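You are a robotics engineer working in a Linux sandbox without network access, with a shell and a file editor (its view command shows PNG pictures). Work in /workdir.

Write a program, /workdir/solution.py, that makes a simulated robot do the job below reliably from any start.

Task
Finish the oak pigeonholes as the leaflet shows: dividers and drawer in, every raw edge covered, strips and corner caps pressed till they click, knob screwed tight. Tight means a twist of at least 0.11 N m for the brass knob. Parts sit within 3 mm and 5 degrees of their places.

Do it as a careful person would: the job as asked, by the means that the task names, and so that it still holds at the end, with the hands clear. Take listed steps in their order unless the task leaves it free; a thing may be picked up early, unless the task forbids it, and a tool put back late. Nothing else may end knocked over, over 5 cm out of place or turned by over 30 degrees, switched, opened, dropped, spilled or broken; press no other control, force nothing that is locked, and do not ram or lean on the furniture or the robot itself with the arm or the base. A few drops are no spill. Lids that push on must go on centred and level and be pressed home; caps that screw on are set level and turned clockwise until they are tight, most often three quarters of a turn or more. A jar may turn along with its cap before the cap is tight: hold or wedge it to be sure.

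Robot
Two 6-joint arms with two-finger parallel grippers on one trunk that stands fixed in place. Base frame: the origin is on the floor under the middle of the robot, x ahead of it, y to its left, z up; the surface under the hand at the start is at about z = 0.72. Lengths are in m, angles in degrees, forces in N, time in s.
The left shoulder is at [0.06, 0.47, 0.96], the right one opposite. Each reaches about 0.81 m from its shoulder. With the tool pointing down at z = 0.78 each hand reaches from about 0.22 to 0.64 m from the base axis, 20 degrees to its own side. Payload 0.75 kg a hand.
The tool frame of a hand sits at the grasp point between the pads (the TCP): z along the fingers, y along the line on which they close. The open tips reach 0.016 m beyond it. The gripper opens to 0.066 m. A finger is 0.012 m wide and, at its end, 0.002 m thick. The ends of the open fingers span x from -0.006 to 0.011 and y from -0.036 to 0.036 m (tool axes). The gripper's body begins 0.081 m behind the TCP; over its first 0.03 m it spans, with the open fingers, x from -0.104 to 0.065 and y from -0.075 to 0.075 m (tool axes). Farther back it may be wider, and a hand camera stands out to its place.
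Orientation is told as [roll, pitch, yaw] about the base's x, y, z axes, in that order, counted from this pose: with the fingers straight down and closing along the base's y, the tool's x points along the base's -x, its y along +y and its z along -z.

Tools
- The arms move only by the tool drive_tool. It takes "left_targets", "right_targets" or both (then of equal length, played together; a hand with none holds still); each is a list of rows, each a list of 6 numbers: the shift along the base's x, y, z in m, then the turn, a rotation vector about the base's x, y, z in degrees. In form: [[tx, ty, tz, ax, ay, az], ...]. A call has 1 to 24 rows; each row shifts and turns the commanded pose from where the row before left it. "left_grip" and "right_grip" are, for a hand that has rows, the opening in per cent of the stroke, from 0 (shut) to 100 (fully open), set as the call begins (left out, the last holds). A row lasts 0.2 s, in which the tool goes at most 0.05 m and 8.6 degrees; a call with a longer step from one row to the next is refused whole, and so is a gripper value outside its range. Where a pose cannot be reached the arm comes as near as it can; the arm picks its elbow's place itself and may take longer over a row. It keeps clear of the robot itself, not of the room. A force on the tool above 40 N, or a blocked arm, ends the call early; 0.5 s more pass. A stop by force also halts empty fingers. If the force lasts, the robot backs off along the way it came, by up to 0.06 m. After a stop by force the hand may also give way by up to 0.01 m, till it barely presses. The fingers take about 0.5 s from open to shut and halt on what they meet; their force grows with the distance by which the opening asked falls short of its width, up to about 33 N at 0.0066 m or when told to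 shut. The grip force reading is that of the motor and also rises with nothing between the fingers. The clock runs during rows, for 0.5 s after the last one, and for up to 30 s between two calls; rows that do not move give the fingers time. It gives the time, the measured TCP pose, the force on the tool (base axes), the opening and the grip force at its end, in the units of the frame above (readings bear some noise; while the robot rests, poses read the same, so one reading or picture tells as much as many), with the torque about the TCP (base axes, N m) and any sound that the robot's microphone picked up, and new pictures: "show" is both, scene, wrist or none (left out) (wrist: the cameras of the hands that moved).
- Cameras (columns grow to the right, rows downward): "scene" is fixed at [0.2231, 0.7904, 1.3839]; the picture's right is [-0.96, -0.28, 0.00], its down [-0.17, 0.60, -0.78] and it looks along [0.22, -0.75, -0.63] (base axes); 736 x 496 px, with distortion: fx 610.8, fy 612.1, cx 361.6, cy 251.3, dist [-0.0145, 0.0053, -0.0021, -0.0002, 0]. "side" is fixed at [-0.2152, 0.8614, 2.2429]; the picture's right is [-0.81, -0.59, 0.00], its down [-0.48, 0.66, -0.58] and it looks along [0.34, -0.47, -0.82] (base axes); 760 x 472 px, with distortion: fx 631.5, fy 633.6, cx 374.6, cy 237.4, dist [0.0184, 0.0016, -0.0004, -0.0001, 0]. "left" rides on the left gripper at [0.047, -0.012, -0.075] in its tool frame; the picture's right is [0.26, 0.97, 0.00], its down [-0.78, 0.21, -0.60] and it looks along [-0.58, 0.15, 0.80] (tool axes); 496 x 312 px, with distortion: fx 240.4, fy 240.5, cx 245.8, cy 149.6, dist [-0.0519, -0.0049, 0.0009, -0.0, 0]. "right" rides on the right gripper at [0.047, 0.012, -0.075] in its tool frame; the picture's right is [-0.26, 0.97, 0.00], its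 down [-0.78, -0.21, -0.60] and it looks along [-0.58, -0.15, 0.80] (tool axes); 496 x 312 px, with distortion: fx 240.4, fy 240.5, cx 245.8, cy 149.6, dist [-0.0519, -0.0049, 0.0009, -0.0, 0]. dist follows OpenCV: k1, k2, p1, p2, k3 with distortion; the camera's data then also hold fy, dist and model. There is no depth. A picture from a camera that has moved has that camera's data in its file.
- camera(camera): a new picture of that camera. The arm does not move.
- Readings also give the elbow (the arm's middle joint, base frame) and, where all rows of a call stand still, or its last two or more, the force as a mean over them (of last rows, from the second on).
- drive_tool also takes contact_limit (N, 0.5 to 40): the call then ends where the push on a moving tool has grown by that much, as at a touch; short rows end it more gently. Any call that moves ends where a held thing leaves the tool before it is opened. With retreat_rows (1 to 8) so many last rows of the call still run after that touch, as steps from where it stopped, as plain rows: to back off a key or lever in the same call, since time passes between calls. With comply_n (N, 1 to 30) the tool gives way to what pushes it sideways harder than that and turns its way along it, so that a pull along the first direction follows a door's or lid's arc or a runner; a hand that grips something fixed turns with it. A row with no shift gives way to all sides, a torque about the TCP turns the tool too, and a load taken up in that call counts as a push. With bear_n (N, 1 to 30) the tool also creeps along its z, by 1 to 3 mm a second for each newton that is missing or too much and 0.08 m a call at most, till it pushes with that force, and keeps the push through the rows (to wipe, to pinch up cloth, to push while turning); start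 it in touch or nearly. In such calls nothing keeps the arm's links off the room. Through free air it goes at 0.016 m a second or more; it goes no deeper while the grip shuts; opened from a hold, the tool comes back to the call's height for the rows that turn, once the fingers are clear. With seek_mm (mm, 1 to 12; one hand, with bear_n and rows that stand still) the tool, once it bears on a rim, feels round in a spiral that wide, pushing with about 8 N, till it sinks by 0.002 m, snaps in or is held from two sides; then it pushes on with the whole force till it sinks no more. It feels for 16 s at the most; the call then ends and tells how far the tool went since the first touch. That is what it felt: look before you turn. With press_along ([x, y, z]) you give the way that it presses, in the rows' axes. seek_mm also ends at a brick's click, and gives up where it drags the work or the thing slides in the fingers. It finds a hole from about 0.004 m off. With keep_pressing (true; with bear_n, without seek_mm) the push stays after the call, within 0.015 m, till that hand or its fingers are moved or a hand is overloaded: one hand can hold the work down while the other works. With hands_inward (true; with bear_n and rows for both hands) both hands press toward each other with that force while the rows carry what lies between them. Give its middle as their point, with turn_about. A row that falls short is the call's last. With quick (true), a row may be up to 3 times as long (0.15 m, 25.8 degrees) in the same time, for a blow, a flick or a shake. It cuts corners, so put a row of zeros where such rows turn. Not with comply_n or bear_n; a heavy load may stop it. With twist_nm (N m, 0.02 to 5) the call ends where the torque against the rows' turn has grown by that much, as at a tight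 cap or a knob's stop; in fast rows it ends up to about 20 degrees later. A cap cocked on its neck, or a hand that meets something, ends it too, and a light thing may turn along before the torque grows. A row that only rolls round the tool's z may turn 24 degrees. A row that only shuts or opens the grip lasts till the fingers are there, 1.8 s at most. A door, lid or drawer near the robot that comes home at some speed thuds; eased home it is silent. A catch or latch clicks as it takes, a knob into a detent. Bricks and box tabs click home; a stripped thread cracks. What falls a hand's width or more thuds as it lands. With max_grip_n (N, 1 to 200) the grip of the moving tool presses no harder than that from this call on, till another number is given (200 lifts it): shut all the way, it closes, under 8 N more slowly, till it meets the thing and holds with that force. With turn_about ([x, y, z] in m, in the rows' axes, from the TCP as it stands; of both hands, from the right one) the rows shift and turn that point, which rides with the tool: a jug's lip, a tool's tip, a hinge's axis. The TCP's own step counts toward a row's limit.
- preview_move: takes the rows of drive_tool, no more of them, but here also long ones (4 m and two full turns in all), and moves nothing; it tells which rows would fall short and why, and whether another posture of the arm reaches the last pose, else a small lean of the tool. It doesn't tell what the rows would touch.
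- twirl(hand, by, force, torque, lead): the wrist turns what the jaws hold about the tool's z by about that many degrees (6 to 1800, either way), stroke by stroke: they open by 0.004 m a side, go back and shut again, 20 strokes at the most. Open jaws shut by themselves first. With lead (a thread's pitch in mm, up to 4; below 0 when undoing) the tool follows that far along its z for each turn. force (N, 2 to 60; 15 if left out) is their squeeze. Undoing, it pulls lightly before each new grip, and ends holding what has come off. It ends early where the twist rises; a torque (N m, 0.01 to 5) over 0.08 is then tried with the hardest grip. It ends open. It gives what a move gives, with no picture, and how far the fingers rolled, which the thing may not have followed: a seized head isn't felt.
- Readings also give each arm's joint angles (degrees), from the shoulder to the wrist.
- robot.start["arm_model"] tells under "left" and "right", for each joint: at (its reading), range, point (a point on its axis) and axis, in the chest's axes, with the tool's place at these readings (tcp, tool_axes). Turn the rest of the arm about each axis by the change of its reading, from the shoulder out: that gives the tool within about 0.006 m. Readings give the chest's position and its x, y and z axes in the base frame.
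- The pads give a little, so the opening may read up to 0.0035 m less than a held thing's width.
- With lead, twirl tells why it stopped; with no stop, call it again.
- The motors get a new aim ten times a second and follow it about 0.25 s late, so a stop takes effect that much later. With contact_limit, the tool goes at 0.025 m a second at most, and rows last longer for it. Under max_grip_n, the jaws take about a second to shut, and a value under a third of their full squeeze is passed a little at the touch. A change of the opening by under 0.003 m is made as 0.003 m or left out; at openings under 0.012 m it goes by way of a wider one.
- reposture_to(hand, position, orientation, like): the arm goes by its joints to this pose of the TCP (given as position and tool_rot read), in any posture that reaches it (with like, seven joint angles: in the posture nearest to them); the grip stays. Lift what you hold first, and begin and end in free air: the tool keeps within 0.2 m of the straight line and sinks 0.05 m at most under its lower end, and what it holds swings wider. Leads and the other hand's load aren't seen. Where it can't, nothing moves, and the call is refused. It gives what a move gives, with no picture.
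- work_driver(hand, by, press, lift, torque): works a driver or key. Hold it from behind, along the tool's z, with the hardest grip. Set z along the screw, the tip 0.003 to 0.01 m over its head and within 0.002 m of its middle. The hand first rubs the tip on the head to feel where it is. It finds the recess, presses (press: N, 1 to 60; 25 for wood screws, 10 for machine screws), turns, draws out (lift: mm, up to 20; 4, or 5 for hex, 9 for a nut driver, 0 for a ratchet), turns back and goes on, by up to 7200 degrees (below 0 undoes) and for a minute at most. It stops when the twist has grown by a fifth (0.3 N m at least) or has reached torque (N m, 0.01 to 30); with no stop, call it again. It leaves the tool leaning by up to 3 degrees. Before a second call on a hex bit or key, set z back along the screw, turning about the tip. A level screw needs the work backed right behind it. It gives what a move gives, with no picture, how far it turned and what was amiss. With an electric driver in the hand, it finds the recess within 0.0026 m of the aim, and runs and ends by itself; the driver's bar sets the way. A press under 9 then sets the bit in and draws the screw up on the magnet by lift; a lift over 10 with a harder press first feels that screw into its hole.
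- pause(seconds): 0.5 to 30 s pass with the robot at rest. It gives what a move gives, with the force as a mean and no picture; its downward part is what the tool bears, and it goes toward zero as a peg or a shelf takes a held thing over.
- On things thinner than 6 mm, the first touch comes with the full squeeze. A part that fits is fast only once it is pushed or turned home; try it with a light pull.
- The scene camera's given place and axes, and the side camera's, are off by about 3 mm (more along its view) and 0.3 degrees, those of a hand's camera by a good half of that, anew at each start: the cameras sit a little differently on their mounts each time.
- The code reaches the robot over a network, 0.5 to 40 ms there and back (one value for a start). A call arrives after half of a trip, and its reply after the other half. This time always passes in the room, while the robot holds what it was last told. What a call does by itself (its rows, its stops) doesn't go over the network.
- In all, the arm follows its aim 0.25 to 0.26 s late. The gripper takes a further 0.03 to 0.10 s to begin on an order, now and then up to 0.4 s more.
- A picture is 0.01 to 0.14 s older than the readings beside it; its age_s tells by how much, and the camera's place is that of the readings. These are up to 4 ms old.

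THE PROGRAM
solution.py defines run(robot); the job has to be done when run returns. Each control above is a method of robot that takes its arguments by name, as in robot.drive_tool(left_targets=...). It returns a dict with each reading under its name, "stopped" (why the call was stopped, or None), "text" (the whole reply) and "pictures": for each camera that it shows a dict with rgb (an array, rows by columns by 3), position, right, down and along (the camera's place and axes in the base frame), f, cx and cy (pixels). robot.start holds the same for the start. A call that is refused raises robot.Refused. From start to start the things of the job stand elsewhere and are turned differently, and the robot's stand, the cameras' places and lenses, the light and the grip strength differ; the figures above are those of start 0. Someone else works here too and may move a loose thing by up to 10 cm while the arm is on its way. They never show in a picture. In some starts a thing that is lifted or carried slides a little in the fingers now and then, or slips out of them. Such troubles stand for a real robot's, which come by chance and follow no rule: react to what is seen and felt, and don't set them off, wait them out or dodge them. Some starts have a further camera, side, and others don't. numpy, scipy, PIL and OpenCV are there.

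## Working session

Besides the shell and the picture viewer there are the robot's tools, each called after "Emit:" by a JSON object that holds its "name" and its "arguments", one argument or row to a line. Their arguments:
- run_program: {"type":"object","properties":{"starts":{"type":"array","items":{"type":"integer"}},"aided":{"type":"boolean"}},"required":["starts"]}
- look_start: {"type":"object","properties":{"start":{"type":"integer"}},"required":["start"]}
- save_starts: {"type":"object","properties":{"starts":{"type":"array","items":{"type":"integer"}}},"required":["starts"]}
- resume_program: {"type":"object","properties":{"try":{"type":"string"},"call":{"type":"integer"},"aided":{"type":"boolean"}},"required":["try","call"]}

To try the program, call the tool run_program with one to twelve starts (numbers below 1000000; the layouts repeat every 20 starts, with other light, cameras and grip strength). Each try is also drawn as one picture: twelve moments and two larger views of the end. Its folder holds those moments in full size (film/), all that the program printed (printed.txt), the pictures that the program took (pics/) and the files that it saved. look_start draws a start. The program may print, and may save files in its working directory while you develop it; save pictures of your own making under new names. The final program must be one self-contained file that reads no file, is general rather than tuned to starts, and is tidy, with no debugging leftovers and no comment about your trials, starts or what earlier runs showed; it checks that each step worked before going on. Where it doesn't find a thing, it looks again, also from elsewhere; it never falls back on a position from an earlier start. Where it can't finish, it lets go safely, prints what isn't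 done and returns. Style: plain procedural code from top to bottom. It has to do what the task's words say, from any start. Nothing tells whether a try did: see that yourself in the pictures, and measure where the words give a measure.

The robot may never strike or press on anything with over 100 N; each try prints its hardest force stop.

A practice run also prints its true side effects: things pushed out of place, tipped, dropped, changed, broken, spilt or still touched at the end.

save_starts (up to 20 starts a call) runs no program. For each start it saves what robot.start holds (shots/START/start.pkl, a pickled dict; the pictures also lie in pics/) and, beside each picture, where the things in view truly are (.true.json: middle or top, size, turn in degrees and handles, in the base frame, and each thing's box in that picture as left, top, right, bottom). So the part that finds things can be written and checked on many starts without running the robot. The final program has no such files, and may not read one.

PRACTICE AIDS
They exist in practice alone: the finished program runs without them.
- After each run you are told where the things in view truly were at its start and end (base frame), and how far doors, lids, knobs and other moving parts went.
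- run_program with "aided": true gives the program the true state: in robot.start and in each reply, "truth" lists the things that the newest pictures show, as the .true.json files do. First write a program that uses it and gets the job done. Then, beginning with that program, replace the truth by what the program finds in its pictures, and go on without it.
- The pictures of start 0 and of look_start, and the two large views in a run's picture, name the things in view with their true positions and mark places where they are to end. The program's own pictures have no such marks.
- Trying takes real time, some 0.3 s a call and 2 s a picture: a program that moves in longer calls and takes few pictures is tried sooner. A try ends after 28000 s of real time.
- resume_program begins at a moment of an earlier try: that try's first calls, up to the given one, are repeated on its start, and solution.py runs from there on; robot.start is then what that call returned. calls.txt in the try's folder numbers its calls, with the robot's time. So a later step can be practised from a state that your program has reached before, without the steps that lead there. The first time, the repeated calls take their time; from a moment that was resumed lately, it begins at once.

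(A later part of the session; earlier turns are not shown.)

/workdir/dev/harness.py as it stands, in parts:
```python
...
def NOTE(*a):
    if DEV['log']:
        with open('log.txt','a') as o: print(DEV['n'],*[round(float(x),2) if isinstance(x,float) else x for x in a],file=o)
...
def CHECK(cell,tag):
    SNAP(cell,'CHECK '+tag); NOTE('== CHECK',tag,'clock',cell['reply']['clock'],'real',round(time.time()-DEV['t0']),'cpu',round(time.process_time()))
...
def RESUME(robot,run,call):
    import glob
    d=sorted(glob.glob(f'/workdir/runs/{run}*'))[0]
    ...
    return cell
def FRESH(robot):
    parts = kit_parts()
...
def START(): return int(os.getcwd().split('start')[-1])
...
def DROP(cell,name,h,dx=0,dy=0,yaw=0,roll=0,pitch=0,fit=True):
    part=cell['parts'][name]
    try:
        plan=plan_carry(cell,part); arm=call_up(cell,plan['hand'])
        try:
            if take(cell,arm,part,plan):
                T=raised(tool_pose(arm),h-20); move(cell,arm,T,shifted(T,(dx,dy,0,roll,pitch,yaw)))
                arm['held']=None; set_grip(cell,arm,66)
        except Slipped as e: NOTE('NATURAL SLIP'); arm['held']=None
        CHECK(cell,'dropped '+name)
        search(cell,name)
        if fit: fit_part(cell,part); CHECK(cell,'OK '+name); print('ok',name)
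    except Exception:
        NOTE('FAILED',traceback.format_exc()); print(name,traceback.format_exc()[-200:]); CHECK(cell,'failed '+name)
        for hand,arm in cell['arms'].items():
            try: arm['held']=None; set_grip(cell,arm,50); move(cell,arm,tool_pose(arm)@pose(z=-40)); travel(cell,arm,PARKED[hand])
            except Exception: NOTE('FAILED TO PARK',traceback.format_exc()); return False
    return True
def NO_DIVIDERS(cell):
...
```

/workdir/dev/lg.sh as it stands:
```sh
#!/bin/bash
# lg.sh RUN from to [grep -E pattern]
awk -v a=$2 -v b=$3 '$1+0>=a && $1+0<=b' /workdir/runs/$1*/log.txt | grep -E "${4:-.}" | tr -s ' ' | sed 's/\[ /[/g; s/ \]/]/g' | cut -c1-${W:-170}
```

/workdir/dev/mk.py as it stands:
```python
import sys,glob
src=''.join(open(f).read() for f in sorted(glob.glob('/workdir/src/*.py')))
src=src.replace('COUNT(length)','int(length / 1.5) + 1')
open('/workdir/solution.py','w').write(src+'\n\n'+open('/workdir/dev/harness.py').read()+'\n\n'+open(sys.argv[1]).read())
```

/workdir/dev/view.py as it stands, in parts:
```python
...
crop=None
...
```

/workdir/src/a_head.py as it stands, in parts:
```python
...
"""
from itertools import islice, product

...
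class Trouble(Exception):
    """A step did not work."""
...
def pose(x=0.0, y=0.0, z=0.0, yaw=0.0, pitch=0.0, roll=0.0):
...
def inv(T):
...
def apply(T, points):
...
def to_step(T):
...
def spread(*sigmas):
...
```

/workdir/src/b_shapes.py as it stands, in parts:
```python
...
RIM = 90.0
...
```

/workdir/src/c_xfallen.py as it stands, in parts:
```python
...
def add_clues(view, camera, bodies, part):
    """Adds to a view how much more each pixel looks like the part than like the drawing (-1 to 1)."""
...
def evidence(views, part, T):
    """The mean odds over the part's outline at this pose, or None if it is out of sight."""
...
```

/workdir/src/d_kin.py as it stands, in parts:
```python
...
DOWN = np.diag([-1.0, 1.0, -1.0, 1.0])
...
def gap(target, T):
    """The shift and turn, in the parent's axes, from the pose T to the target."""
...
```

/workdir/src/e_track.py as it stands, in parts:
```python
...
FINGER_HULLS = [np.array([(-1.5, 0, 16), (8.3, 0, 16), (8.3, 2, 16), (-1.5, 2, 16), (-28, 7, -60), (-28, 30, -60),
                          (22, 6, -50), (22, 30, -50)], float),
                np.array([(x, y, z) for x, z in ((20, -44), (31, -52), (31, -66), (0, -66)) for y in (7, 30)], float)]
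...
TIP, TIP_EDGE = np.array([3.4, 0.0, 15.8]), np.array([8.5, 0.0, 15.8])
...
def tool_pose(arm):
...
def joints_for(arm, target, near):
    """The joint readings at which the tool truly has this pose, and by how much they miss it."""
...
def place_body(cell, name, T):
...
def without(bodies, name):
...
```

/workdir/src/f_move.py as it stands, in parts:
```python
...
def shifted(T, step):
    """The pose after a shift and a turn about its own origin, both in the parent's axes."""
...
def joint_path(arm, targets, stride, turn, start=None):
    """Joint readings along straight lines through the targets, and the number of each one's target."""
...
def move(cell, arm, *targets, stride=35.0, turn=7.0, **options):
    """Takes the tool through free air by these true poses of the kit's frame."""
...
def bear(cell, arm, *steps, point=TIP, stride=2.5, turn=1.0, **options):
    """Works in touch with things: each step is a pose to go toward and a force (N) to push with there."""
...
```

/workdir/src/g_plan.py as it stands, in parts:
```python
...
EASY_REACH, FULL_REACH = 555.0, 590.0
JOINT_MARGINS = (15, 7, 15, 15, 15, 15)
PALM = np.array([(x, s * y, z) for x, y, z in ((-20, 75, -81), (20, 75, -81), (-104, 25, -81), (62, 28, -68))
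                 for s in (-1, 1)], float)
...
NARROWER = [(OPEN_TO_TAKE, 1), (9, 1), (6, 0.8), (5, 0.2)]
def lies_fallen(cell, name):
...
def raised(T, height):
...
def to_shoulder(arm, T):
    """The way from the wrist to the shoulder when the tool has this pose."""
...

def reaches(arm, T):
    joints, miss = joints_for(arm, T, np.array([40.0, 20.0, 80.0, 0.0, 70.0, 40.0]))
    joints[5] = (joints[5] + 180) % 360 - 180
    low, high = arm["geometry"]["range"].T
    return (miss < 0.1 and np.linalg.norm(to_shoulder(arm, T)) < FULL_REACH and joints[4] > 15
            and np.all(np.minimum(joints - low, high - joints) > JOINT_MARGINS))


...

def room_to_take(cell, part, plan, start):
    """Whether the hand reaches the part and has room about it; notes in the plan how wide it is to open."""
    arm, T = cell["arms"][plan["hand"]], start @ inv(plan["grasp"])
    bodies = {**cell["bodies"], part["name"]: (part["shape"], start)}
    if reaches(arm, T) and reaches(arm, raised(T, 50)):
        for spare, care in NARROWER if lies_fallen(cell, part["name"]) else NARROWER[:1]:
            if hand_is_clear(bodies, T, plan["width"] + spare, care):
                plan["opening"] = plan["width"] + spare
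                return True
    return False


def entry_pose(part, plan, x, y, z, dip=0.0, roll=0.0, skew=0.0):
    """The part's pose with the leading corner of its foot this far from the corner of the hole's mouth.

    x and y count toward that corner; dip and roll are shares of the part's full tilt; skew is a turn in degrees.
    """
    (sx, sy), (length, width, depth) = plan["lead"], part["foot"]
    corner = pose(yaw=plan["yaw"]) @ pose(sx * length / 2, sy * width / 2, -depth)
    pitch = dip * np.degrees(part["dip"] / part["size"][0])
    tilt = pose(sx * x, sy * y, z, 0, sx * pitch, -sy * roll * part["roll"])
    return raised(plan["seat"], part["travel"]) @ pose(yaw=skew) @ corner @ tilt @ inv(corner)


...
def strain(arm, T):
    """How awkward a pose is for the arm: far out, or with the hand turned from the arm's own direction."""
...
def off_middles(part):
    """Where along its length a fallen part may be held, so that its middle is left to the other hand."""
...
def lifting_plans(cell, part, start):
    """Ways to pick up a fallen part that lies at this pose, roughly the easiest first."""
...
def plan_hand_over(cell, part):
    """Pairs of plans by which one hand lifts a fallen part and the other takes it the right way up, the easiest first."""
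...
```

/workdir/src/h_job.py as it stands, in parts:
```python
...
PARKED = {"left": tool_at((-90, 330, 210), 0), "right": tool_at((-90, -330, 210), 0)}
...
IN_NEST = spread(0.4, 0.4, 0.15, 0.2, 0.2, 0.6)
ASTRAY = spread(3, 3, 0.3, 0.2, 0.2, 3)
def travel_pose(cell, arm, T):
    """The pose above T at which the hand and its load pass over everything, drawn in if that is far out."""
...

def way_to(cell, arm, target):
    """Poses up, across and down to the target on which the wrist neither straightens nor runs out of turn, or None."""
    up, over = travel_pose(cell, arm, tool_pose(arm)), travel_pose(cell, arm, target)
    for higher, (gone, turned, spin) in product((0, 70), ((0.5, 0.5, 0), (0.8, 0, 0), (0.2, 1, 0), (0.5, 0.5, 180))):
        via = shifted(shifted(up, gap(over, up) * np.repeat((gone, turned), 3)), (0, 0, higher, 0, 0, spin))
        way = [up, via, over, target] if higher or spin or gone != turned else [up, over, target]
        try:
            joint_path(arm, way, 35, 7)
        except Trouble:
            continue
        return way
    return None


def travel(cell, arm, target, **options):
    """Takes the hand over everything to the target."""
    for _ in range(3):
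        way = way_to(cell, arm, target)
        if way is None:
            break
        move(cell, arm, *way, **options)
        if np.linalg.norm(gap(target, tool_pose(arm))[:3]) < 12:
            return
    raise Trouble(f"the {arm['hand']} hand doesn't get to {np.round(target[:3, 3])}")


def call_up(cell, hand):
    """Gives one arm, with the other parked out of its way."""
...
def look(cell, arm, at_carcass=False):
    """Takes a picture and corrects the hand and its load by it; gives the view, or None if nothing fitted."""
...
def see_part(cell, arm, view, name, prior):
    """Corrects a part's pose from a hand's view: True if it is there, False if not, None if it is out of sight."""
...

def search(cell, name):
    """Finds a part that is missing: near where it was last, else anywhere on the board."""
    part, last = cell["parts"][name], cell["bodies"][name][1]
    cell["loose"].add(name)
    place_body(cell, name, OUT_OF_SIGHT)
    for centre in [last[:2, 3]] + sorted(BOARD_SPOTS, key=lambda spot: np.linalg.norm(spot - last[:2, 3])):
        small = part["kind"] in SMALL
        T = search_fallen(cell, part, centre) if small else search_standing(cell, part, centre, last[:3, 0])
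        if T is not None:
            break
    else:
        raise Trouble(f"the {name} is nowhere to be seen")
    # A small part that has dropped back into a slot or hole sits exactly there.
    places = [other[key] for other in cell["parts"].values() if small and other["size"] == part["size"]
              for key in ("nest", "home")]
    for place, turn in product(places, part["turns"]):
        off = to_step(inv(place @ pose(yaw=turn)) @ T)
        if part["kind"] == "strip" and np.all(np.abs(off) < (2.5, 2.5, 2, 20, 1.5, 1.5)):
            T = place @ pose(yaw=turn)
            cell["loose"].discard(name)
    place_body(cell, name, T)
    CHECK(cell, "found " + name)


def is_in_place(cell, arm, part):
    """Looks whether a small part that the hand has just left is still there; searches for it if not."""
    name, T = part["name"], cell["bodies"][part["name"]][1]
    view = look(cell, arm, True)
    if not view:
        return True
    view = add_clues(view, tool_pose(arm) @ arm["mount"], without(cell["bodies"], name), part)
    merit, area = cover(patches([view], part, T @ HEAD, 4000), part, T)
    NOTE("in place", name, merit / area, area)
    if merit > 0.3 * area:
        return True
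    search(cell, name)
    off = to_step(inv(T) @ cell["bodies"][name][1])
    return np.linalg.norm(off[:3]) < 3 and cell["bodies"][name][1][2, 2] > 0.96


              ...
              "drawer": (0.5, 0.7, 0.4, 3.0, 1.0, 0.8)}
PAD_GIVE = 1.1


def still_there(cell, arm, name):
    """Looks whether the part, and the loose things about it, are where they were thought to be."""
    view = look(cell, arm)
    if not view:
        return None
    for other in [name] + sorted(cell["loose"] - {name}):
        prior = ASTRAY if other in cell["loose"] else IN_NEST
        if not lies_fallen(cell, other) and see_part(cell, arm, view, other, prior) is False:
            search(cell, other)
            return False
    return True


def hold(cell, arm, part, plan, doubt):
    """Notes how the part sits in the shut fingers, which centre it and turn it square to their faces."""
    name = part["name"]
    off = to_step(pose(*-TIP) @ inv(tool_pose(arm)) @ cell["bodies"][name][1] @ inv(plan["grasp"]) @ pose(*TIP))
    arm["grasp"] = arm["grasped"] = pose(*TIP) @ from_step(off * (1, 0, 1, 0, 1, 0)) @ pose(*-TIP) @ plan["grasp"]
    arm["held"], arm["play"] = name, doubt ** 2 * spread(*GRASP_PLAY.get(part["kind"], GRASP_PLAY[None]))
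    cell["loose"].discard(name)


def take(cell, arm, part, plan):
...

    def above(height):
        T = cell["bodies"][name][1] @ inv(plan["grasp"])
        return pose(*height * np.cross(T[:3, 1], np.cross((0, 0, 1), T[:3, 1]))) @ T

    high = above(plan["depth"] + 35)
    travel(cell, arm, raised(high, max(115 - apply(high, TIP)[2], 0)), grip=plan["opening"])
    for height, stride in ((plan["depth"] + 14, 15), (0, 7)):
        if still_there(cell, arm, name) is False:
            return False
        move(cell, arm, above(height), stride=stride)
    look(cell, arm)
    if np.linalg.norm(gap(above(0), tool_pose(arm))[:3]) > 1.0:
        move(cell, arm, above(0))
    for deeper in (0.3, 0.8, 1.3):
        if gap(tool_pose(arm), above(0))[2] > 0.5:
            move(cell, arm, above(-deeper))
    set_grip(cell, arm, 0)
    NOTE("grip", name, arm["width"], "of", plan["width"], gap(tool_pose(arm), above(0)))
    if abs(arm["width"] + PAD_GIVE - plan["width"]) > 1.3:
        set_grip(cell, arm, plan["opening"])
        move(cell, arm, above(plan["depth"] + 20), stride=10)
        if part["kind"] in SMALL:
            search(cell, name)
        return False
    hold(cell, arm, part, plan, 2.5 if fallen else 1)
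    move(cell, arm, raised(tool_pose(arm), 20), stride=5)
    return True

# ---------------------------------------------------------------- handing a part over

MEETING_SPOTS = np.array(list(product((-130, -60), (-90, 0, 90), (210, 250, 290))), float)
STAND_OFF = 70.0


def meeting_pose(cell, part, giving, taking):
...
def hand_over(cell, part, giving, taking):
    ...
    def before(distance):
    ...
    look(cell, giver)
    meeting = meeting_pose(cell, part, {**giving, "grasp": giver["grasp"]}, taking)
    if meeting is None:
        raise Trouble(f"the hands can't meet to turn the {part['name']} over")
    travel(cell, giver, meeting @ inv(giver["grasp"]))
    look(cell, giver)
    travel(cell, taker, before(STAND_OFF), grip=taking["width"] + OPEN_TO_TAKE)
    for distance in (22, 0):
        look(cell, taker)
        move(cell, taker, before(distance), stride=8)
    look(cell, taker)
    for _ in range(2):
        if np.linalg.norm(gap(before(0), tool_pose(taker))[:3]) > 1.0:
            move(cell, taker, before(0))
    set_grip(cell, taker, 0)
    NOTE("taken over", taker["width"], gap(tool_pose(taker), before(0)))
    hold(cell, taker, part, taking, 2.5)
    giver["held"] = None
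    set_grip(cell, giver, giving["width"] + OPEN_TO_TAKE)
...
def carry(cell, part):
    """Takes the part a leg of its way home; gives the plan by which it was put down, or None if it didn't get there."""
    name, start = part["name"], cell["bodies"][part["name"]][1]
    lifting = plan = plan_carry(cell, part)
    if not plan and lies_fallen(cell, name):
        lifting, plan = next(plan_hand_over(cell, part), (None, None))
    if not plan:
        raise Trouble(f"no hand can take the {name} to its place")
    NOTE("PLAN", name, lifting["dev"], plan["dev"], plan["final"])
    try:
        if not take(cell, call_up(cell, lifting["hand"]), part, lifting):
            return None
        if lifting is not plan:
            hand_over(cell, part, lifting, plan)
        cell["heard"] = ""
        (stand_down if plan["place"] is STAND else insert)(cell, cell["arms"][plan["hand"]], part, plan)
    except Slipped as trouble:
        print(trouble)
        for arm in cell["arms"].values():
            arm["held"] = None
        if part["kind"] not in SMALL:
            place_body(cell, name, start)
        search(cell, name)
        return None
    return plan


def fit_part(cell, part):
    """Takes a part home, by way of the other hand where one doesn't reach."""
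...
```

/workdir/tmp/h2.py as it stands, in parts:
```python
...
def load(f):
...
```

```bash
cd /workdir; cp -r src old/src_ctx10; python3 - <<'E'
s=open('src/g_plan.py').read()
old=s[s.index("def reaches(arm, T):"):s.index("def room_to_take")]
new='''def posture_for(arm, T):
    """The arm's usual joint readings for a pose, and by how much they miss it."""
    joints, miss = joints_for(arm, T, np.array([40.0, 20.0, 80.0, 0.0, 70.0, 40.0]))
    joints[5] = (joints[5] + 180) % 360 - 180
    return joints, miss


def reaches(arm, T):
    if np.linalg.norm(to_shoulder(arm, T)) > FULL_REACH:
        return False
    (joints, miss), (low, high) = posture_for(arm, T), arm["geometry"]["range"].T
    return miss < 0.1 and joints[4] > 15 and np.all(np.minimum(joints - low, high - joints) > JOINT_MARGINS)


@lru_cache(maxsize=500)
def hand_points(width):
    """Points all through the hand at this opening, and the room that each is to be given."""
    hulls = [(hull + (0, min(width, 66) / 2, 0)) * (1, side, 1) for hull in FINGER_HULLS for side in (-1, 1)] + [PALM]
    points = np.concatenate([np.linspace(a, b, 20) for hull in hulls for i, a in enumerate(hull) for b in hull[:i]])
    return points, np.clip(0.5 + 0.15 * (TIP[2] - points[:, 2]), 0.5, 4.0)


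def keeps_off(bodies, T, points, margin):
    """Whether points of the frame T all keep their margin from all bodies."""
    for shape, place in bodies.values():
        local = apply(inv(place) @ T, points)
        least, most = local.min(0) - 4, local.max(0) + 4
        for lo, hi in shape["solids"]:
            if np.all(lo < most) and np.all(hi > least) and np.any(np.linalg.norm(local - np.clip(local, lo, hi), axis=1) < margin):
                return False
    return True


def hand_is_clear(bodies, T, width, care=1.0):
    """Whether the hand keeps off all bodies at this pose and opening."""
    points, margin = hand_points(round(width, 1))
    return keeps_off(bodies, T, points, care * margin)


'''
s=s.replace(old,new)
old=s[s.index("    if reaches(arm, T) and reaches(arm, raised(T, 50)):"):s.index("def entry_pose")]
new='''    if not reaches(arm, T):
        return False
    for spare, care in NARROWER if lies_fallen(cell, part["name"]) else NARROWER[:1]:
        if hand_is_clear(bodies, T, plan["width"] + spare, care):
            plan["opening"] = plan["width"] + spare
            return reaches(arm, raised(T, 50))
    return False


'''
s=s.replace(old,new)
s+='''

def drag_touches(cell, part, shift):
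    """Hands and tool poses with which a shut fingertip can stay on a fallen part's top all along a shift."""
    T, others = cell["bodies"][part["name"]][1], without(cell["bodies"], part["name"])
    points, touches = part["shape"]["points"], []
    for along in {0, *off_middles(part)}:
        ring = apply(T, points[np.abs(points[:, 0] - along) < (1 if part["kind"] == "strip" else 99)])
        top = ring[ring[:, 2] > ring[:, 2].max() - 1.5]
        spot = np.r_[(top.min(0) + top.max(0))[:2] / 2, top[:, 2].max()]
        for (hand, arm), yaw, lean in product(cell["arms"].items(), range(0, 360, 30), (8, 25, 42)):
            tool = pose(*spot, yaw, -lean) @ DOWN @ pose(*-TIP_EDGE)
            trailing = -along * (T[:3, 0] @ shift) / np.linalg.norm(shift) / part["size"][0]
            touches.append((strain(arm, tool) + (lean / 30) ** 2 + trailing + abs(along) / 100, hand, tool))
    for _, hand, tool in sorted(touches, key=lambda touch: touch[0])[:150]:
        stages = [pose(*share * shift + (0, 0, 1.5)) @ tool for share in np.linspace(0, 1, 4)] + [raised(tool, 50)]
        if all(hand_is_clear(others, stage, 0) and reaches(cell["arms"][hand], stage) for stage in stages):
            yield hand, tool


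def plan_drag(cell, part):
    """A hand, its pose and the shift by which it draws a fallen part to where the fingers get round it, or None."""
    T, shape = cell["bodies"][part["name"]][1], part["shape"]
    core = apply(T, shape["points"] - 1.6 * shape["faces"].sum(1))[::3]
    heading = np.degrees(np.arctan2(T[1, 0], T[0, 0]))
    # A strip on its edge would roll if it were drawn sideways.
    turns = (0, 180) if part["kind"] == "strip" and abs(T[2, 2]) < 0.9 else (0, 180, 90, 270)
    for distance, turn in product((35, 55, 85), turns):
        shift = distance * pose(yaw=heading + turn)[:3, 0]
        swept = (core + np.linspace(0, 1, 12)[:, None, None] * shift).reshape(-1, 3)
        if T[0, 3] + shift[0] < -140 or not keeps_off(without(cell["bodies"], part["name"]), pose(), swept, 0.01):
            continue
        touch = next(drag_touches(cell, part, shift), None)
        liftings = islice(lifting_plans(cell, part, pose(*shift) @ T), 6)
        if touch and any(plan["cost"] < 7 and plan["opening"] > plan["width"] + 8 for plan in liftings):
            return {"hand": touch[0], "tool": touch[1], "shift": shift, "dev": (shift.round(), to_step(inv(DOWN) @ touch[1]).round())}
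    return None
'''
open('src/g_plan.py','w').write(s)
s=open('src/a_head.py').read()
s=s.replace("from itertools import","from functools import lru_cache\nfrom itertools import")
open('src/a_head.py','w').write(s)

s=open('src/h_job.py').read()
old=s[s.index("def way_to(cell"):s.index("def travel(cell")]
new='''def ways_to(cell, arm, target):
    """Lists of poses up, across and down to the target: straight, then by detours, then joint by joint."""
    up, over = travel_pose(cell, arm, tool_pose(arm)), travel_pose(cell, arm, target)
    yield [up, over, target]
    for higher, (gone, turned) in product((0, 70), ((0.8, 0), (0.2, 1))):
        yield [up, raised(shifted(up, gap(over, up) * np.repeat((gone, turned), 3)), higher), over, target]
    swing = np.linspace(joints_for(arm, up, arm["joints"])[0], posture_for(arm, over)[0], 9)[1:-1]
    yield [up, *(travel_pose(cell, arm, tool_pose({**arm, "joints": joints})) for joints in swing), over, target]


def way_to(cell, arm, target):
    """A way to the target on which the wrist neither straightens nor runs out of turn, or None."""
    for way in ways_to(cell, arm, target):
        try:
            joint_path(arm, way, 35, 7)
        except Trouble:
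            continue
        return way
    return None


'''
s=s.replace(old,new)
old=s[s.index("def still_there"):s.index("def hold(cell")]
new='''def still_there(cell, arm, name):
    """Looks whether the part, and the loose things about it, are where they were thought to be."""
    view = look(cell, arm)
    if not view:
        return True
    for other in [name] + sorted(cell["loose"] - {name}):
        if lies_fallen(cell, other):
            gone = not shows(cell, arm, view, cell["parts"][other], 0.0)
        else:
            gone = see_part(cell, arm, view, other, ASTRAY if other in cell["loose"] else IN_NEST) is False
        if gone:
            search(cell, other)
            return False
    return True


'''
s=s.replace(old,new)
s=s.replace("if still_there(cell, arm, name) is False:","if not still_there(cell, arm, name):")
old=s[s.index("def is_in_place"):s.index("    search(cell, name)\n    off = to_step(inv(T)")]
new='''def shows(cell, arm, view, part, least):
    """Whether a hand's view has at least so much evidence of a small part at its pose, or can't see that spot."""
    clues = add_clues(view, tool_pose(arm) @ arm["mount"], without(cell["bodies"], part["name"]), part)
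    odds = evidence([clues], part, cell["bodies"][part["name"]][1])
    NOTE("shows", part["name"], odds)
    return odds is None or odds > least


def is_in_place(cell, arm, part):
    """Looks whether a small part that the hand has just left is still there; searches for it if not."""
    name, T = part["name"], cell["bodies"][part["name"]][1]
    view = look(cell, arm, True)
    if not view or shows(cell, arm, view, part, 0.3):
        return True
'''
s=s.replace(old,new)
s=s.replace('''    if abs(arm["width"] + PAD_GIVE - plan["width"]) > 1.3:''','''    if abs(arm["width"] + PAD_GIVE - plan["width"]) > (1.0 if fallen else 1.4):''').replace("PAD_GIVE = 1.1","PAD_GIVE = 1.2")
s=s.replace('''# ---------------------------------------------------------------- handing a part over
''','''def drag(cell, part, plan):
    """Draws a fallen part along with the shut fingers on its top, and finds it again."""
    arm, start, end = call_up(cell, plan["hand"]), plan["tool"], pose(*plan["shift"]) @ plan["tool"]
    travel(cell, arm, raised(start, 45), grip=0)
    if not still_there(cell, arm, part["name"]):
        return
    move(cell, arm, raised(start, 12), stride=10)
    look(cell, arm)
    move(cell, arm, raised(start, 3), stride=4)
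    bear(cell, arm, (start, (0, 0, -4)), point=TIP_EDGE)
    bear(cell, arm, (end, (0, 0, -4)), point=TIP_EDGE, stride=3)
    NOTE("dragged", gap(tool_pose(arm), end), cell["reply"][arm["hand"] + "_force"])
    bear(cell, arm, (raised(end, 2), (0, 0, 0)), (raised(end, 18), (0, 0, 0)), point=TIP_EDGE, stride=6)
    search(cell, part["name"])


# ---------------------------------------------------------------- handing a part over
''')
s=s.replace('''        look(cell, taker)
        move(cell, taker, before(distance), stride=8)
''','''        view = look(cell, taker)
        if view and see_part(cell, taker, view, part["name"], IN_OTHER_HAND):
            giver["grasp"] = inv(tool_pose(giver)) @ cell["bodies"][part["name"]][1]
        move(cell, taker, before(distance), stride=8)
''')
s=s.replace("STAND_OFF = 70.0\n","STAND_OFF = 70.0\nIN_OTHER_HAND = spread(1, 1, 1, 0.8, 0.8, 0.8)\n")
s=s.replace('''        lifting, plan = next(plan_hand_over(cell, part), (None, None))
''','''        lifting, plan = next(plan_hand_over(cell, part), (None, None))
        dragging = not plan and plan_drag(cell, part)
        if dragging:
            NOTE("PLAN DRAG", name, dragging["hand"], dragging["dev"])
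            return drag(cell, part, dragging)
''')
open('src/h_job.py','w').write(s)
E
export OMP_NUM_THREADS=1; time python3 tmp/h2.py 035 | grep strip
```

```text
50_151 near strip [  -8. -190.    7.] up [-0.  1. -0.] 27 lifts; ('right', 270, -30, -115, -2.6) cost 5.2 spare 14 -> ('left', 6.4, 0, 5, 0, 180) True 4s
50_38 right wall strip [ -57. -369.    8.] up [-0.  1. -0.] 0 lifts; DRAG right (array([-35.,  -0.,  -0.]), array([  51., -373.,  -33.,    0.,   -8.,    0.])) 6s
51_181 near strip [  -2. -230.    8.] up [ 0. -1.  0.] 64 lifts; ('right', 270, 0, -36, -2.6) cost 2.4 spare 14 -> ('left', 6.4, 0, 5, 0, 180) True 5s
51_38 right wall strip [ -55. -417.    2.] up [-0.   0.1 -1. ] 80 lifts; ('right', 0, 0, -36, 0) cost 1.9 spare 14 -> ('left', 6.4, 180, 15, 0, 180) False 8s
51_68 right wall strip [   1. -118.    9.] up [0.  1.  0.2] 0 lifts; NONE 7s
52_188 near strip [   0. -171.    4.] up [ 0. -0. -1.] 0 lifts; DRAG right (array([-35.,  -0.,  -0.]), array([  -1., -170.,  -36.,  -13.,  -23.,  -59.])) 4s
52_38 right wall strip [ -66. -474.  -18.] up [ 0. -0. -1.] 59 lifts; ('right', 0, 0, -36, 3.8) cost 1.1 spare 14 -> ('left', 6.4, 180, 15, 0, 180) False 5s
53_113 near strip [  -6. -235.    8.] up [0. 1. 0.] 46 lifts; ('right', 270, 0, 36, -2.6) cost 2.4 spare 14 -> ('left', 6.4, 0, 5, 0, 180) True 4s
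53_38 right wall strip [ -53. -371.    8.] up [-0. -1. -0.] 0 lifts; DRAG right (array([35.,  1.,  0.]), array([  47., -375.,  -33.,    0.,   -8.,    0.])) 6s
real	0m35.690s
user	1m6.979s
sys	0m0.190s
```

```bash
cd /workdir; cat >> dev/harness.py <<'E'
def REFIT(cell,name,look_first=True):
    try:
        if look_first: search(cell,name)
        fit_part(cell,cell['parts'][name]); CHECK(cell,'OK '+name); print('ok',name); return True
    except Exception:
        NOTE('FAILED',traceback.format_exc()); print(name,traceback.format_exc()[-200:]); CHECK(cell,'failed '+name)
def SWAP(cell,a,b):
    a,b=cell['parts'][a],cell['parts'][b]; a['home'],b['home']=b['home'],a['home']
E
cat > tmp/k2.py <<'E'
def run(robot):
    run,call,name={50:('035_start50',38,'right wall strip'),53:('035_start53',38,'right wall strip'),52:('035_start52',188,'near strip')}[START()]
    cell=RESUME(robot,run,call); NO_DIVIDERS(cell); SWAP(cell,'right wall strip','left wall strip')
    place_body(cell,name,pickle.load(open(f'/workdir/tmp/fit_{run}_{call}.pkl','rb'))[1])
    cell['loose']={name,'drawer'}
    REFIT(cell,name,False)
E
python3 dev/mk.py tmp/k2.py
```

```text
(no output)
```

Emit:
{"name": "resume_program", "arguments": {
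  "try": "035_start50",
  "call": 38
}}

```text
start 50: the program ran to its end; ended at 351 s after 100 calls; force stops 0; side effects: none; picture: runs/036_start50/film.png
truly, at the start (base frame, m): upright divider middle [0.503, 0.375, 0.768], turned -90.0 degrees; upright divider middle [0.503, 0.325, 0.768], turned -90.0 degrees; short divider middle [0.558, 0.275, 0.768], turned 0.0 degrees; short divider middle [0.448, 0.275, 0.768], turned 0.0 degrees; short divider middle [0.558, 0.225, 0.768], turned 0.0 degrees; little drawer middle [0.443, 0.21, 0.784], turned 0.0 degrees; corner cap middle [0.338, 0.375, 0.739], turned -90.0 degrees; corner cap middle [0.338, 0.333, 0.739], turned -90.0 degrees; corner cap middle [0.338, 0.291, 0.739], turned -90.0 degrees; corner cap middle [0.338, 0.249, 0.739], turned -90.0 degrees; long edge strip middle [0.448, -0.22, 0.747], turned 0.0 degrees; medium edge strip middle [0.398, -0.298, 0.747], turned -90.0 degrees; medium edge strip middle [0.398, -0.376, 0.747], turned -90.0 degrees; long edge strip middle [0.448, -0.259, 0.747], turned 0.0 degrees; medium edge strip middle [0.398, -0.337, 0.747], turned -90.0 degrees; medium edge strip middle [0.398, -0.415, 0.747], turned -90.0 degrees
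truly, at the end (base frame, m): upright divider middle [0.503, 0.375, 0.768], turned -90.0 degrees; upright divider middle [0.503, 0.325, 0.768], turned -90.0 degrees; short divider middle [0.558, 0.275, 0.768], turned 0.0 degrees; short divider middle [0.448, 0.275, 0.768], turned 0.0 degrees; short divider middle [0.558, 0.225, 0.768], turned 0.0 degrees; little drawer middle [0.443, 0.21, 0.784], turned 0.0 degrees; corner cap middle [0.338, 0.375, 0.739], turned -90.0 degrees; corner cap middle [0.338, 0.333, 0.739], turned -90.0 degrees; corner cap middle [0.338, 0.291, 0.739], turned -90.0 degrees; corner cap middle [0.338, 0.249, 0.739], turned -90.0 degrees; long edge strip middle [0.448, -0.22, 0.747], turned 0.0 degrees; medium edge strip middle [0.398, -0.298, 0.747], turned -90.0 degrees; medium edge strip middle [0.398, -0.376, 0.747], turned -90.0 degrees; long edge strip middle [0.448, -0.259, 0.747], turned 0.0 degrees; medium edge strip middle [0.398, -0.337, 0.747], turned -90.0 degrees; medium edge strip middle [0.454, 0.127, 0.829], turned -90.0 degrees
ok right wall strip
```

```bash
cd /workdir; W=200 dev/lg.sh 036 38 140 "PLAN|meet|taken|grip|FAILED|CHECK|shows|\*\*\*|held|level|entered|dragged|fallen|rough|see |fits"
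```

```text
38 PLAN DRAG right wall strip right (array([-35., -0., -0.]), array([51., -373., -33., 0., -8., 0.]))
41 shows right wall strip 0.95
41 see drawer [0. 0. 0. 0. 0. 0.] 0 0
46 dragged [2.59 -0.23 0.59 -0.11 -0.16 -0.19] [4.3, 0.4, 0.1]
53 rough right wall strip [-65.66 -375.26 6.27 4.82 0.07 -178.39] 2.738731 3
64 fits -0.428:-92 -0.406:174 -0.398:171 -0.364:65 -0.359:-98 -0.332:-70 -0.324:62 -0.304:3
64 fits -0.558:-93 -0.554:-95 -0.553:-92 -0.534:171 -0.534:171 -0.501:76 -0.495:68
64 fits -0.553:-94 -0.552:-93 -0.552:-95
64 fallen right wall strip [-66.37 -369.54 7.37] [0.07 0.01 -94.14] 0.64 5
64 == CHECK found right wall strip clock 151.9 real 199 cpu 26
64 PLAN DRAG right wall strip right (array([-35., -0., 0.]), array([60., -373., -33., 0., -8., 0.]))
67 shows right wall strip 0.92
67 see drawer [0. 0. 0. 0. 0. 0.] 0 0
72 dragged [1.75 -0.4 0.62 -0.09 -0.45 0.12] [6.0, 0.1, 1.0]
79 rough right wall strip [-83.33 -375.37 8.18 2.23 0.03 -178.55] 2.7110744 3
90 fits -0.436:90 -0.415:94 -0.408:-173 -0.368:-56 -0.341:-174 -0.337:47 -0.336:-57 -0.313:-2
90 fits -0.550:92 -0.548:93 -0.508:-170 -0.507:-170 -0.468:-61 -0.467:-65 -0.423:47
90 fits -0.553:92 -0.553:92 -0.511:-171
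90 fallen right wall strip [-81.39 -369.17 7.6] [-179.9 0.12 91.94] 0.63 5
90 == CHECK found right wall strip clock 238.1 real 311 cpu 53
90 PLAN right wall strip ('right', 270, 0, 74, -4) ('left', 6.4, 180, 0, 0, 180) True
92 shows right wall strip 0.79
92 see drawer [0. 0. 0. 0. 0. 0.] 0 0
94 shows right wall strip 0.68
94 see drawer [0. 0. 0. 0. 0. 0.] 0 0
97 grip right wall strip 7.0 of 8.0 [0.42 -0.02 -0.33 -0.05 0.03 -0.26]
100 held [0.01 -0.08 0.52 2.44 -0.06 -0.05] 34 34 | far [0.01 0.12 0.84 0.06 0.06 -0.27] 18 20 
100 meet 3.12 [-60. 0. 210. 62.61 -69.89 -106.48]
104 held [-0.04 0.06 0.32 1.48 -0.02 -0.09] 42 46 | far [-0.66 -0.02 1.15 0.29 0.21 -0.1] 41 44 
108 see right wall strip [-0.31 -0.33 0.51 -0.09 0.26 -0.29] 77 82
110 see right wall strip [0.17 -0.16 0.28 -0.02 0.01 -0.1] 62 62
114 taken over 14.9 [0.21 -0.68 0.2 0.16 0.12 -0.17]
118 held [-0.04 -0.2 0.04 0.11 -0.01 0.36] 58 58 | far [0.26 0.16 1.27 -0.23 -0.94 0.59] 62 62 
122 held [-0.03 -0.21 0.05 0.39 -0.01 0.26] 32 39 | far [-0.28 0.19 1.56 0.09 -0.9 0.51] 46 52 
124 held [0.24 0.08 -0.76 2.41 0.4 0.43] 54 74 | far [0.01 0.04 -1.44 0.58 0.93 0.32] 53 72 
135 *** drive_tool ['heard: snap']
138 == CHECK OK right wall strip clock 350.8 real 486 cpu 60
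```

Emit:
{"name": "resume_program", "arguments": {
  "try": "035_start53",
  "call": 38
}}

```text
start 53: the program ran to its end; ended at 237 s after 72 calls; force stops 0; side effects: none; picture: runs/037_start53/film.png
truly, at the start (base frame, m): upright divider middle [0.503, 0.375, 0.768], turned -90.0 degrees; upright divider middle [0.503, 0.325, 0.768], turned -90.0 degrees; short divider middle [0.558, 0.275, 0.768], turned 0.0 degrees; short divider middle [0.448, 0.275, 0.768], turned 0.0 degrees; short divider middle [0.558, 0.225, 0.768], turned 0.0 degrees; little drawer middle [0.443, 0.21, 0.784], turned 0.0 degrees; corner cap middle [0.338, 0.375, 0.739], turned -90.0 degrees; corner cap middle [0.338, 0.333, 0.739], turned -90.0 degrees; corner cap middle [0.338, 0.291, 0.739], turned -90.0 degrees; corner cap middle [0.338, 0.249, 0.739], turned -90.0 degrees; long edge strip middle [0.448, -0.22, 0.747], turned 0.0 degrees; medium edge strip middle [0.398, -0.298, 0.747], turned -90.0 degrees; medium edge strip middle [0.398, -0.376, 0.747], turned -90.0 degrees; long edge strip middle [0.448, -0.259, 0.747], turned 0.0 degrees; medium edge strip middle [0.398, -0.337, 0.747], turned -90.0 degrees; medium edge strip middle [0.398, -0.415, 0.747], turned -90.0 degrees
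truly, at the end (base frame, m): upright divider middle [0.503, 0.375, 0.768], turned -90.0 degrees; upright divider middle [0.503, 0.325, 0.768], turned -90.0 degrees; short divider middle [0.558, 0.275, 0.768], turned 0.0 degrees; short divider middle [0.448, 0.275, 0.768], turned 0.0 degrees; short divider middle [0.558, 0.225, 0.768], turned 0.0 degrees; little drawer middle [0.443, 0.21, 0.784], turned 0.0 degrees; corner cap middle [0.338, 0.375, 0.739], turned -90.0 degrees; corner cap middle [0.338, 0.333, 0.739], turned -90.0 degrees; corner cap middle [0.338, 0.291, 0.739], turned -90.0 degrees; corner cap middle [0.338, 0.249, 0.739], turned -90.0 degrees; long edge strip middle [0.448, -0.22, 0.747], turned 0.0 degrees; medium edge strip middle [0.398, -0.298, 0.747], turned -90.0 degrees; medium edge strip middle [0.398, -0.376, 0.747], turned -90.0 degrees; long edge strip middle [0.448, -0.259, 0.747], turned 0.0 degrees; medium edge strip middle [0.398, -0.337, 0.747], turned -90.0 degrees; medium edge strip middle [0.454, 0.128, 0.829], turned -90.0 degrees
ok right wall strip
```

```bash
cd /workdir; W=200 dev/lg.sh 037 38 140 "PLAN|meet|taken|grip|FAILED|CHECK|\*\*\*|held|level|entered|dragged|fallen|rough|see r"; head -c 600 runs/036_start50/calls.txt; python3 dev/view.py 036 1.0 3 41 43 47r 67 69
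```

```text
38 PLAN DRAG right wall strip right (array([35., 1., 0.]), array([47., -375., -33., 0., -8., 0.]))
46 dragged [-1.6 0.58 -0.46 -0.4 0.59 -0.05] [-8.7, -0.6, 11.8]
53 rough right wall strip [-20.34 -375.38 12.94 0. -3.18 0.] 2.6455147 3
64 fallen right wall strip [-18.9 -369.88 7.46] [-179.19 0.02 91.75] 0.71 5
64 == CHECK found right wall strip clock 147.4 real 167 cpu 24
64 PLAN right wall strip ('right', 90, 0, -74, 5.5) ('left', 6.4, 180, 0, 0, 180) True
73 grip right wall strip 12.8 of 14.0 [0.79 0.67 0.07 -0.33 -0.31 0.15]
76 held [0.31 -0.1 0.06 -0.12 -0.03 -0.12] 58 58 | far [0.38 -0.09 -0.03 -0.1 -0.26 -0.16] 59 59 
76 meet 0.7 [-130. 0. 210. -8.1 54.44 164.55]
78 held [0.35 -0.11 0.13 0.24 -0.01 0.11] 42 43 | far [0.33 -0.11 0.17 0.18 -0.13 0.07] 42 43 
80 see right wall strip [-0.19 -0.56 0.73 0.04 0.08 -0.11] 60 68
82 see right wall strip [0.22 0.08 0.32 -0.01 -0.31 0.09] 45 57
87 taken over 14.8 [-0.08 0.34 -0.66 0.19 0.1 -0.06]
91 held [0.35 -0.15 0.58 -0.23 0.32 0.1] 39 56 | far [-0.22 -0.09 0.86 -0.14 0.41 0.09] 38 55 
93 held [0.38 -0.15 0.58 -0.21 0.33 0.14] 39 42 | far [-0.31 -0.07 1.02 -0.14 0.36 0.14] 40 42 
95 held [0.3 -0.12 0.61 -0.04 0.35 0.08] 57 57 | far [-0.5 -0.03 1.04 -0. 0.43 0.06] 57 57 
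107 *** drive_tool ['heard: snap']
110 == CHECK OK right wall strip clock 236.6 real 320 cpu 32
1 10.4 s drive_tool
2 12.7 s drive_tool
3 14.5 s drive_tool
4 15.2 s drive_tool
5 17.5 s drive_tool
6 18.2 s drive_tool
7 20.2 s drive_tool
8 20.9 s drive_tool
9 23.3 s drive_tool
10 24.0 s drive_tool
11 26.1 s drive_tool
12 26.9 s drive_tool
13 29.1 s drive_tool
14 29.9 s drive_tool
15 31.6 s drive_tool
16 32.3 s drive_tool
17 33.5 s drive_tool
18 34.4 s drive_tool
19 36.0 s drive_tool
20 37.7 s drive_tool
21 38.6 s drive_tool
22 40.5 s drive_tool
23 41.2 s drive_tool
24 45.0 s drive_tool
25 45.7 s drive_tool
26 51.3 s drive_tool
27 52.0 s drive_tool
28 56.5 s drive_tool
29 57.2 s drive_tool
```

```bash
cd /workdir; sed -i 's/(start, (0, 0, -4)), point=TIP_EDGE/(start, (0, 0, -7)), point=TIP_EDGE/; s/(end, (0, 0, -4)), point=TIP_EDGE/(end, (0, 0, -7)), point=TIP_EDGE/' src/h_job.py
python3 - <<'E'
s=open('dev/harness.py').read()
s=s.replace("""        if fit: fit_part(cell,part); CHECK(cell,'OK '+name); print('ok',name)
""","""        if fit=='carry':
            for _ in range(6):
                if carry(cell,part): break
            else: raise Trouble('six tries')
            cell['fitted'].append(name); cell['loose'].discard(name); look(cell,max(cell['arms'].values(),key=lambda a:np.linalg.norm(gap(PARKED[a['hand']],tool_pose(a))[:3])),True)
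            CHECK(cell,'OK '+name); print('ok',name)
        elif fit: fit_part(cell,part); CHECK(cell,'OK '+name); print('ok',name)
""").replace("print(name,traceback.format_exc()[-200:]); CHECK(cell,'failed '+name)\n        for","print(name,traceback.format_exc()[-70:]); CHECK(cell,'failed '+name)\n        for")
open('dev/harness.py','w').write(s)
E
cat > tmp/k3.py <<'E'
def run(robot):
    cell=FRESH(robot); r=np.random.default_rng(START()); P=cell['parts']; k=START()%12
    cap=['far right cap','near right cap','far left cap'][k%3]
    big=['far strip','left wall strip','left upright strip','right upright strip','right wall strip','near strip'][k%6]
    third=['knob','right divider strip','knob','left divider strip','knob','middle divider strip'][(k+k//6)%6]
    if P[big]['size'][0]==187: P[big]['home']=P['left wall strip']['home']
    P[third]['home']=pose(-102,-142.45,RIM+21.5) if third=='knob' else pose(102 if big=='near strip' else -102,0,98,90)
    if third=='knob' and cap=='near right cap': cap='near left cap'
    for n in list(P):
        if n not in(big,third) and (n.endswith(('upright strip','divider strip')) or P[n]['size'][0]==187 or third=='knob' and n=='near right cap'): del P[n]
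    for name in r.permutation([cap,big,third]):
        name=str(name); h=r.uniform(80,130)
        if 'strip' not in name: ok=DROP(cell,name,h,r.uniform(0,10),r.uniform(-20,5),r.uniform(-20,20),r.uniform(-15,15),r.uniform(-10,10),'carry')
        else: ok=DROP(cell,name,h,0,r.uniform(-8,18),r.uniform(-4,4),r.uniform(-15,15),r.uniform(-6,6),'carry')
        if not ok: break
E
python3 dev/mk.py tmp/k3.py
```

```text
(no output)
```

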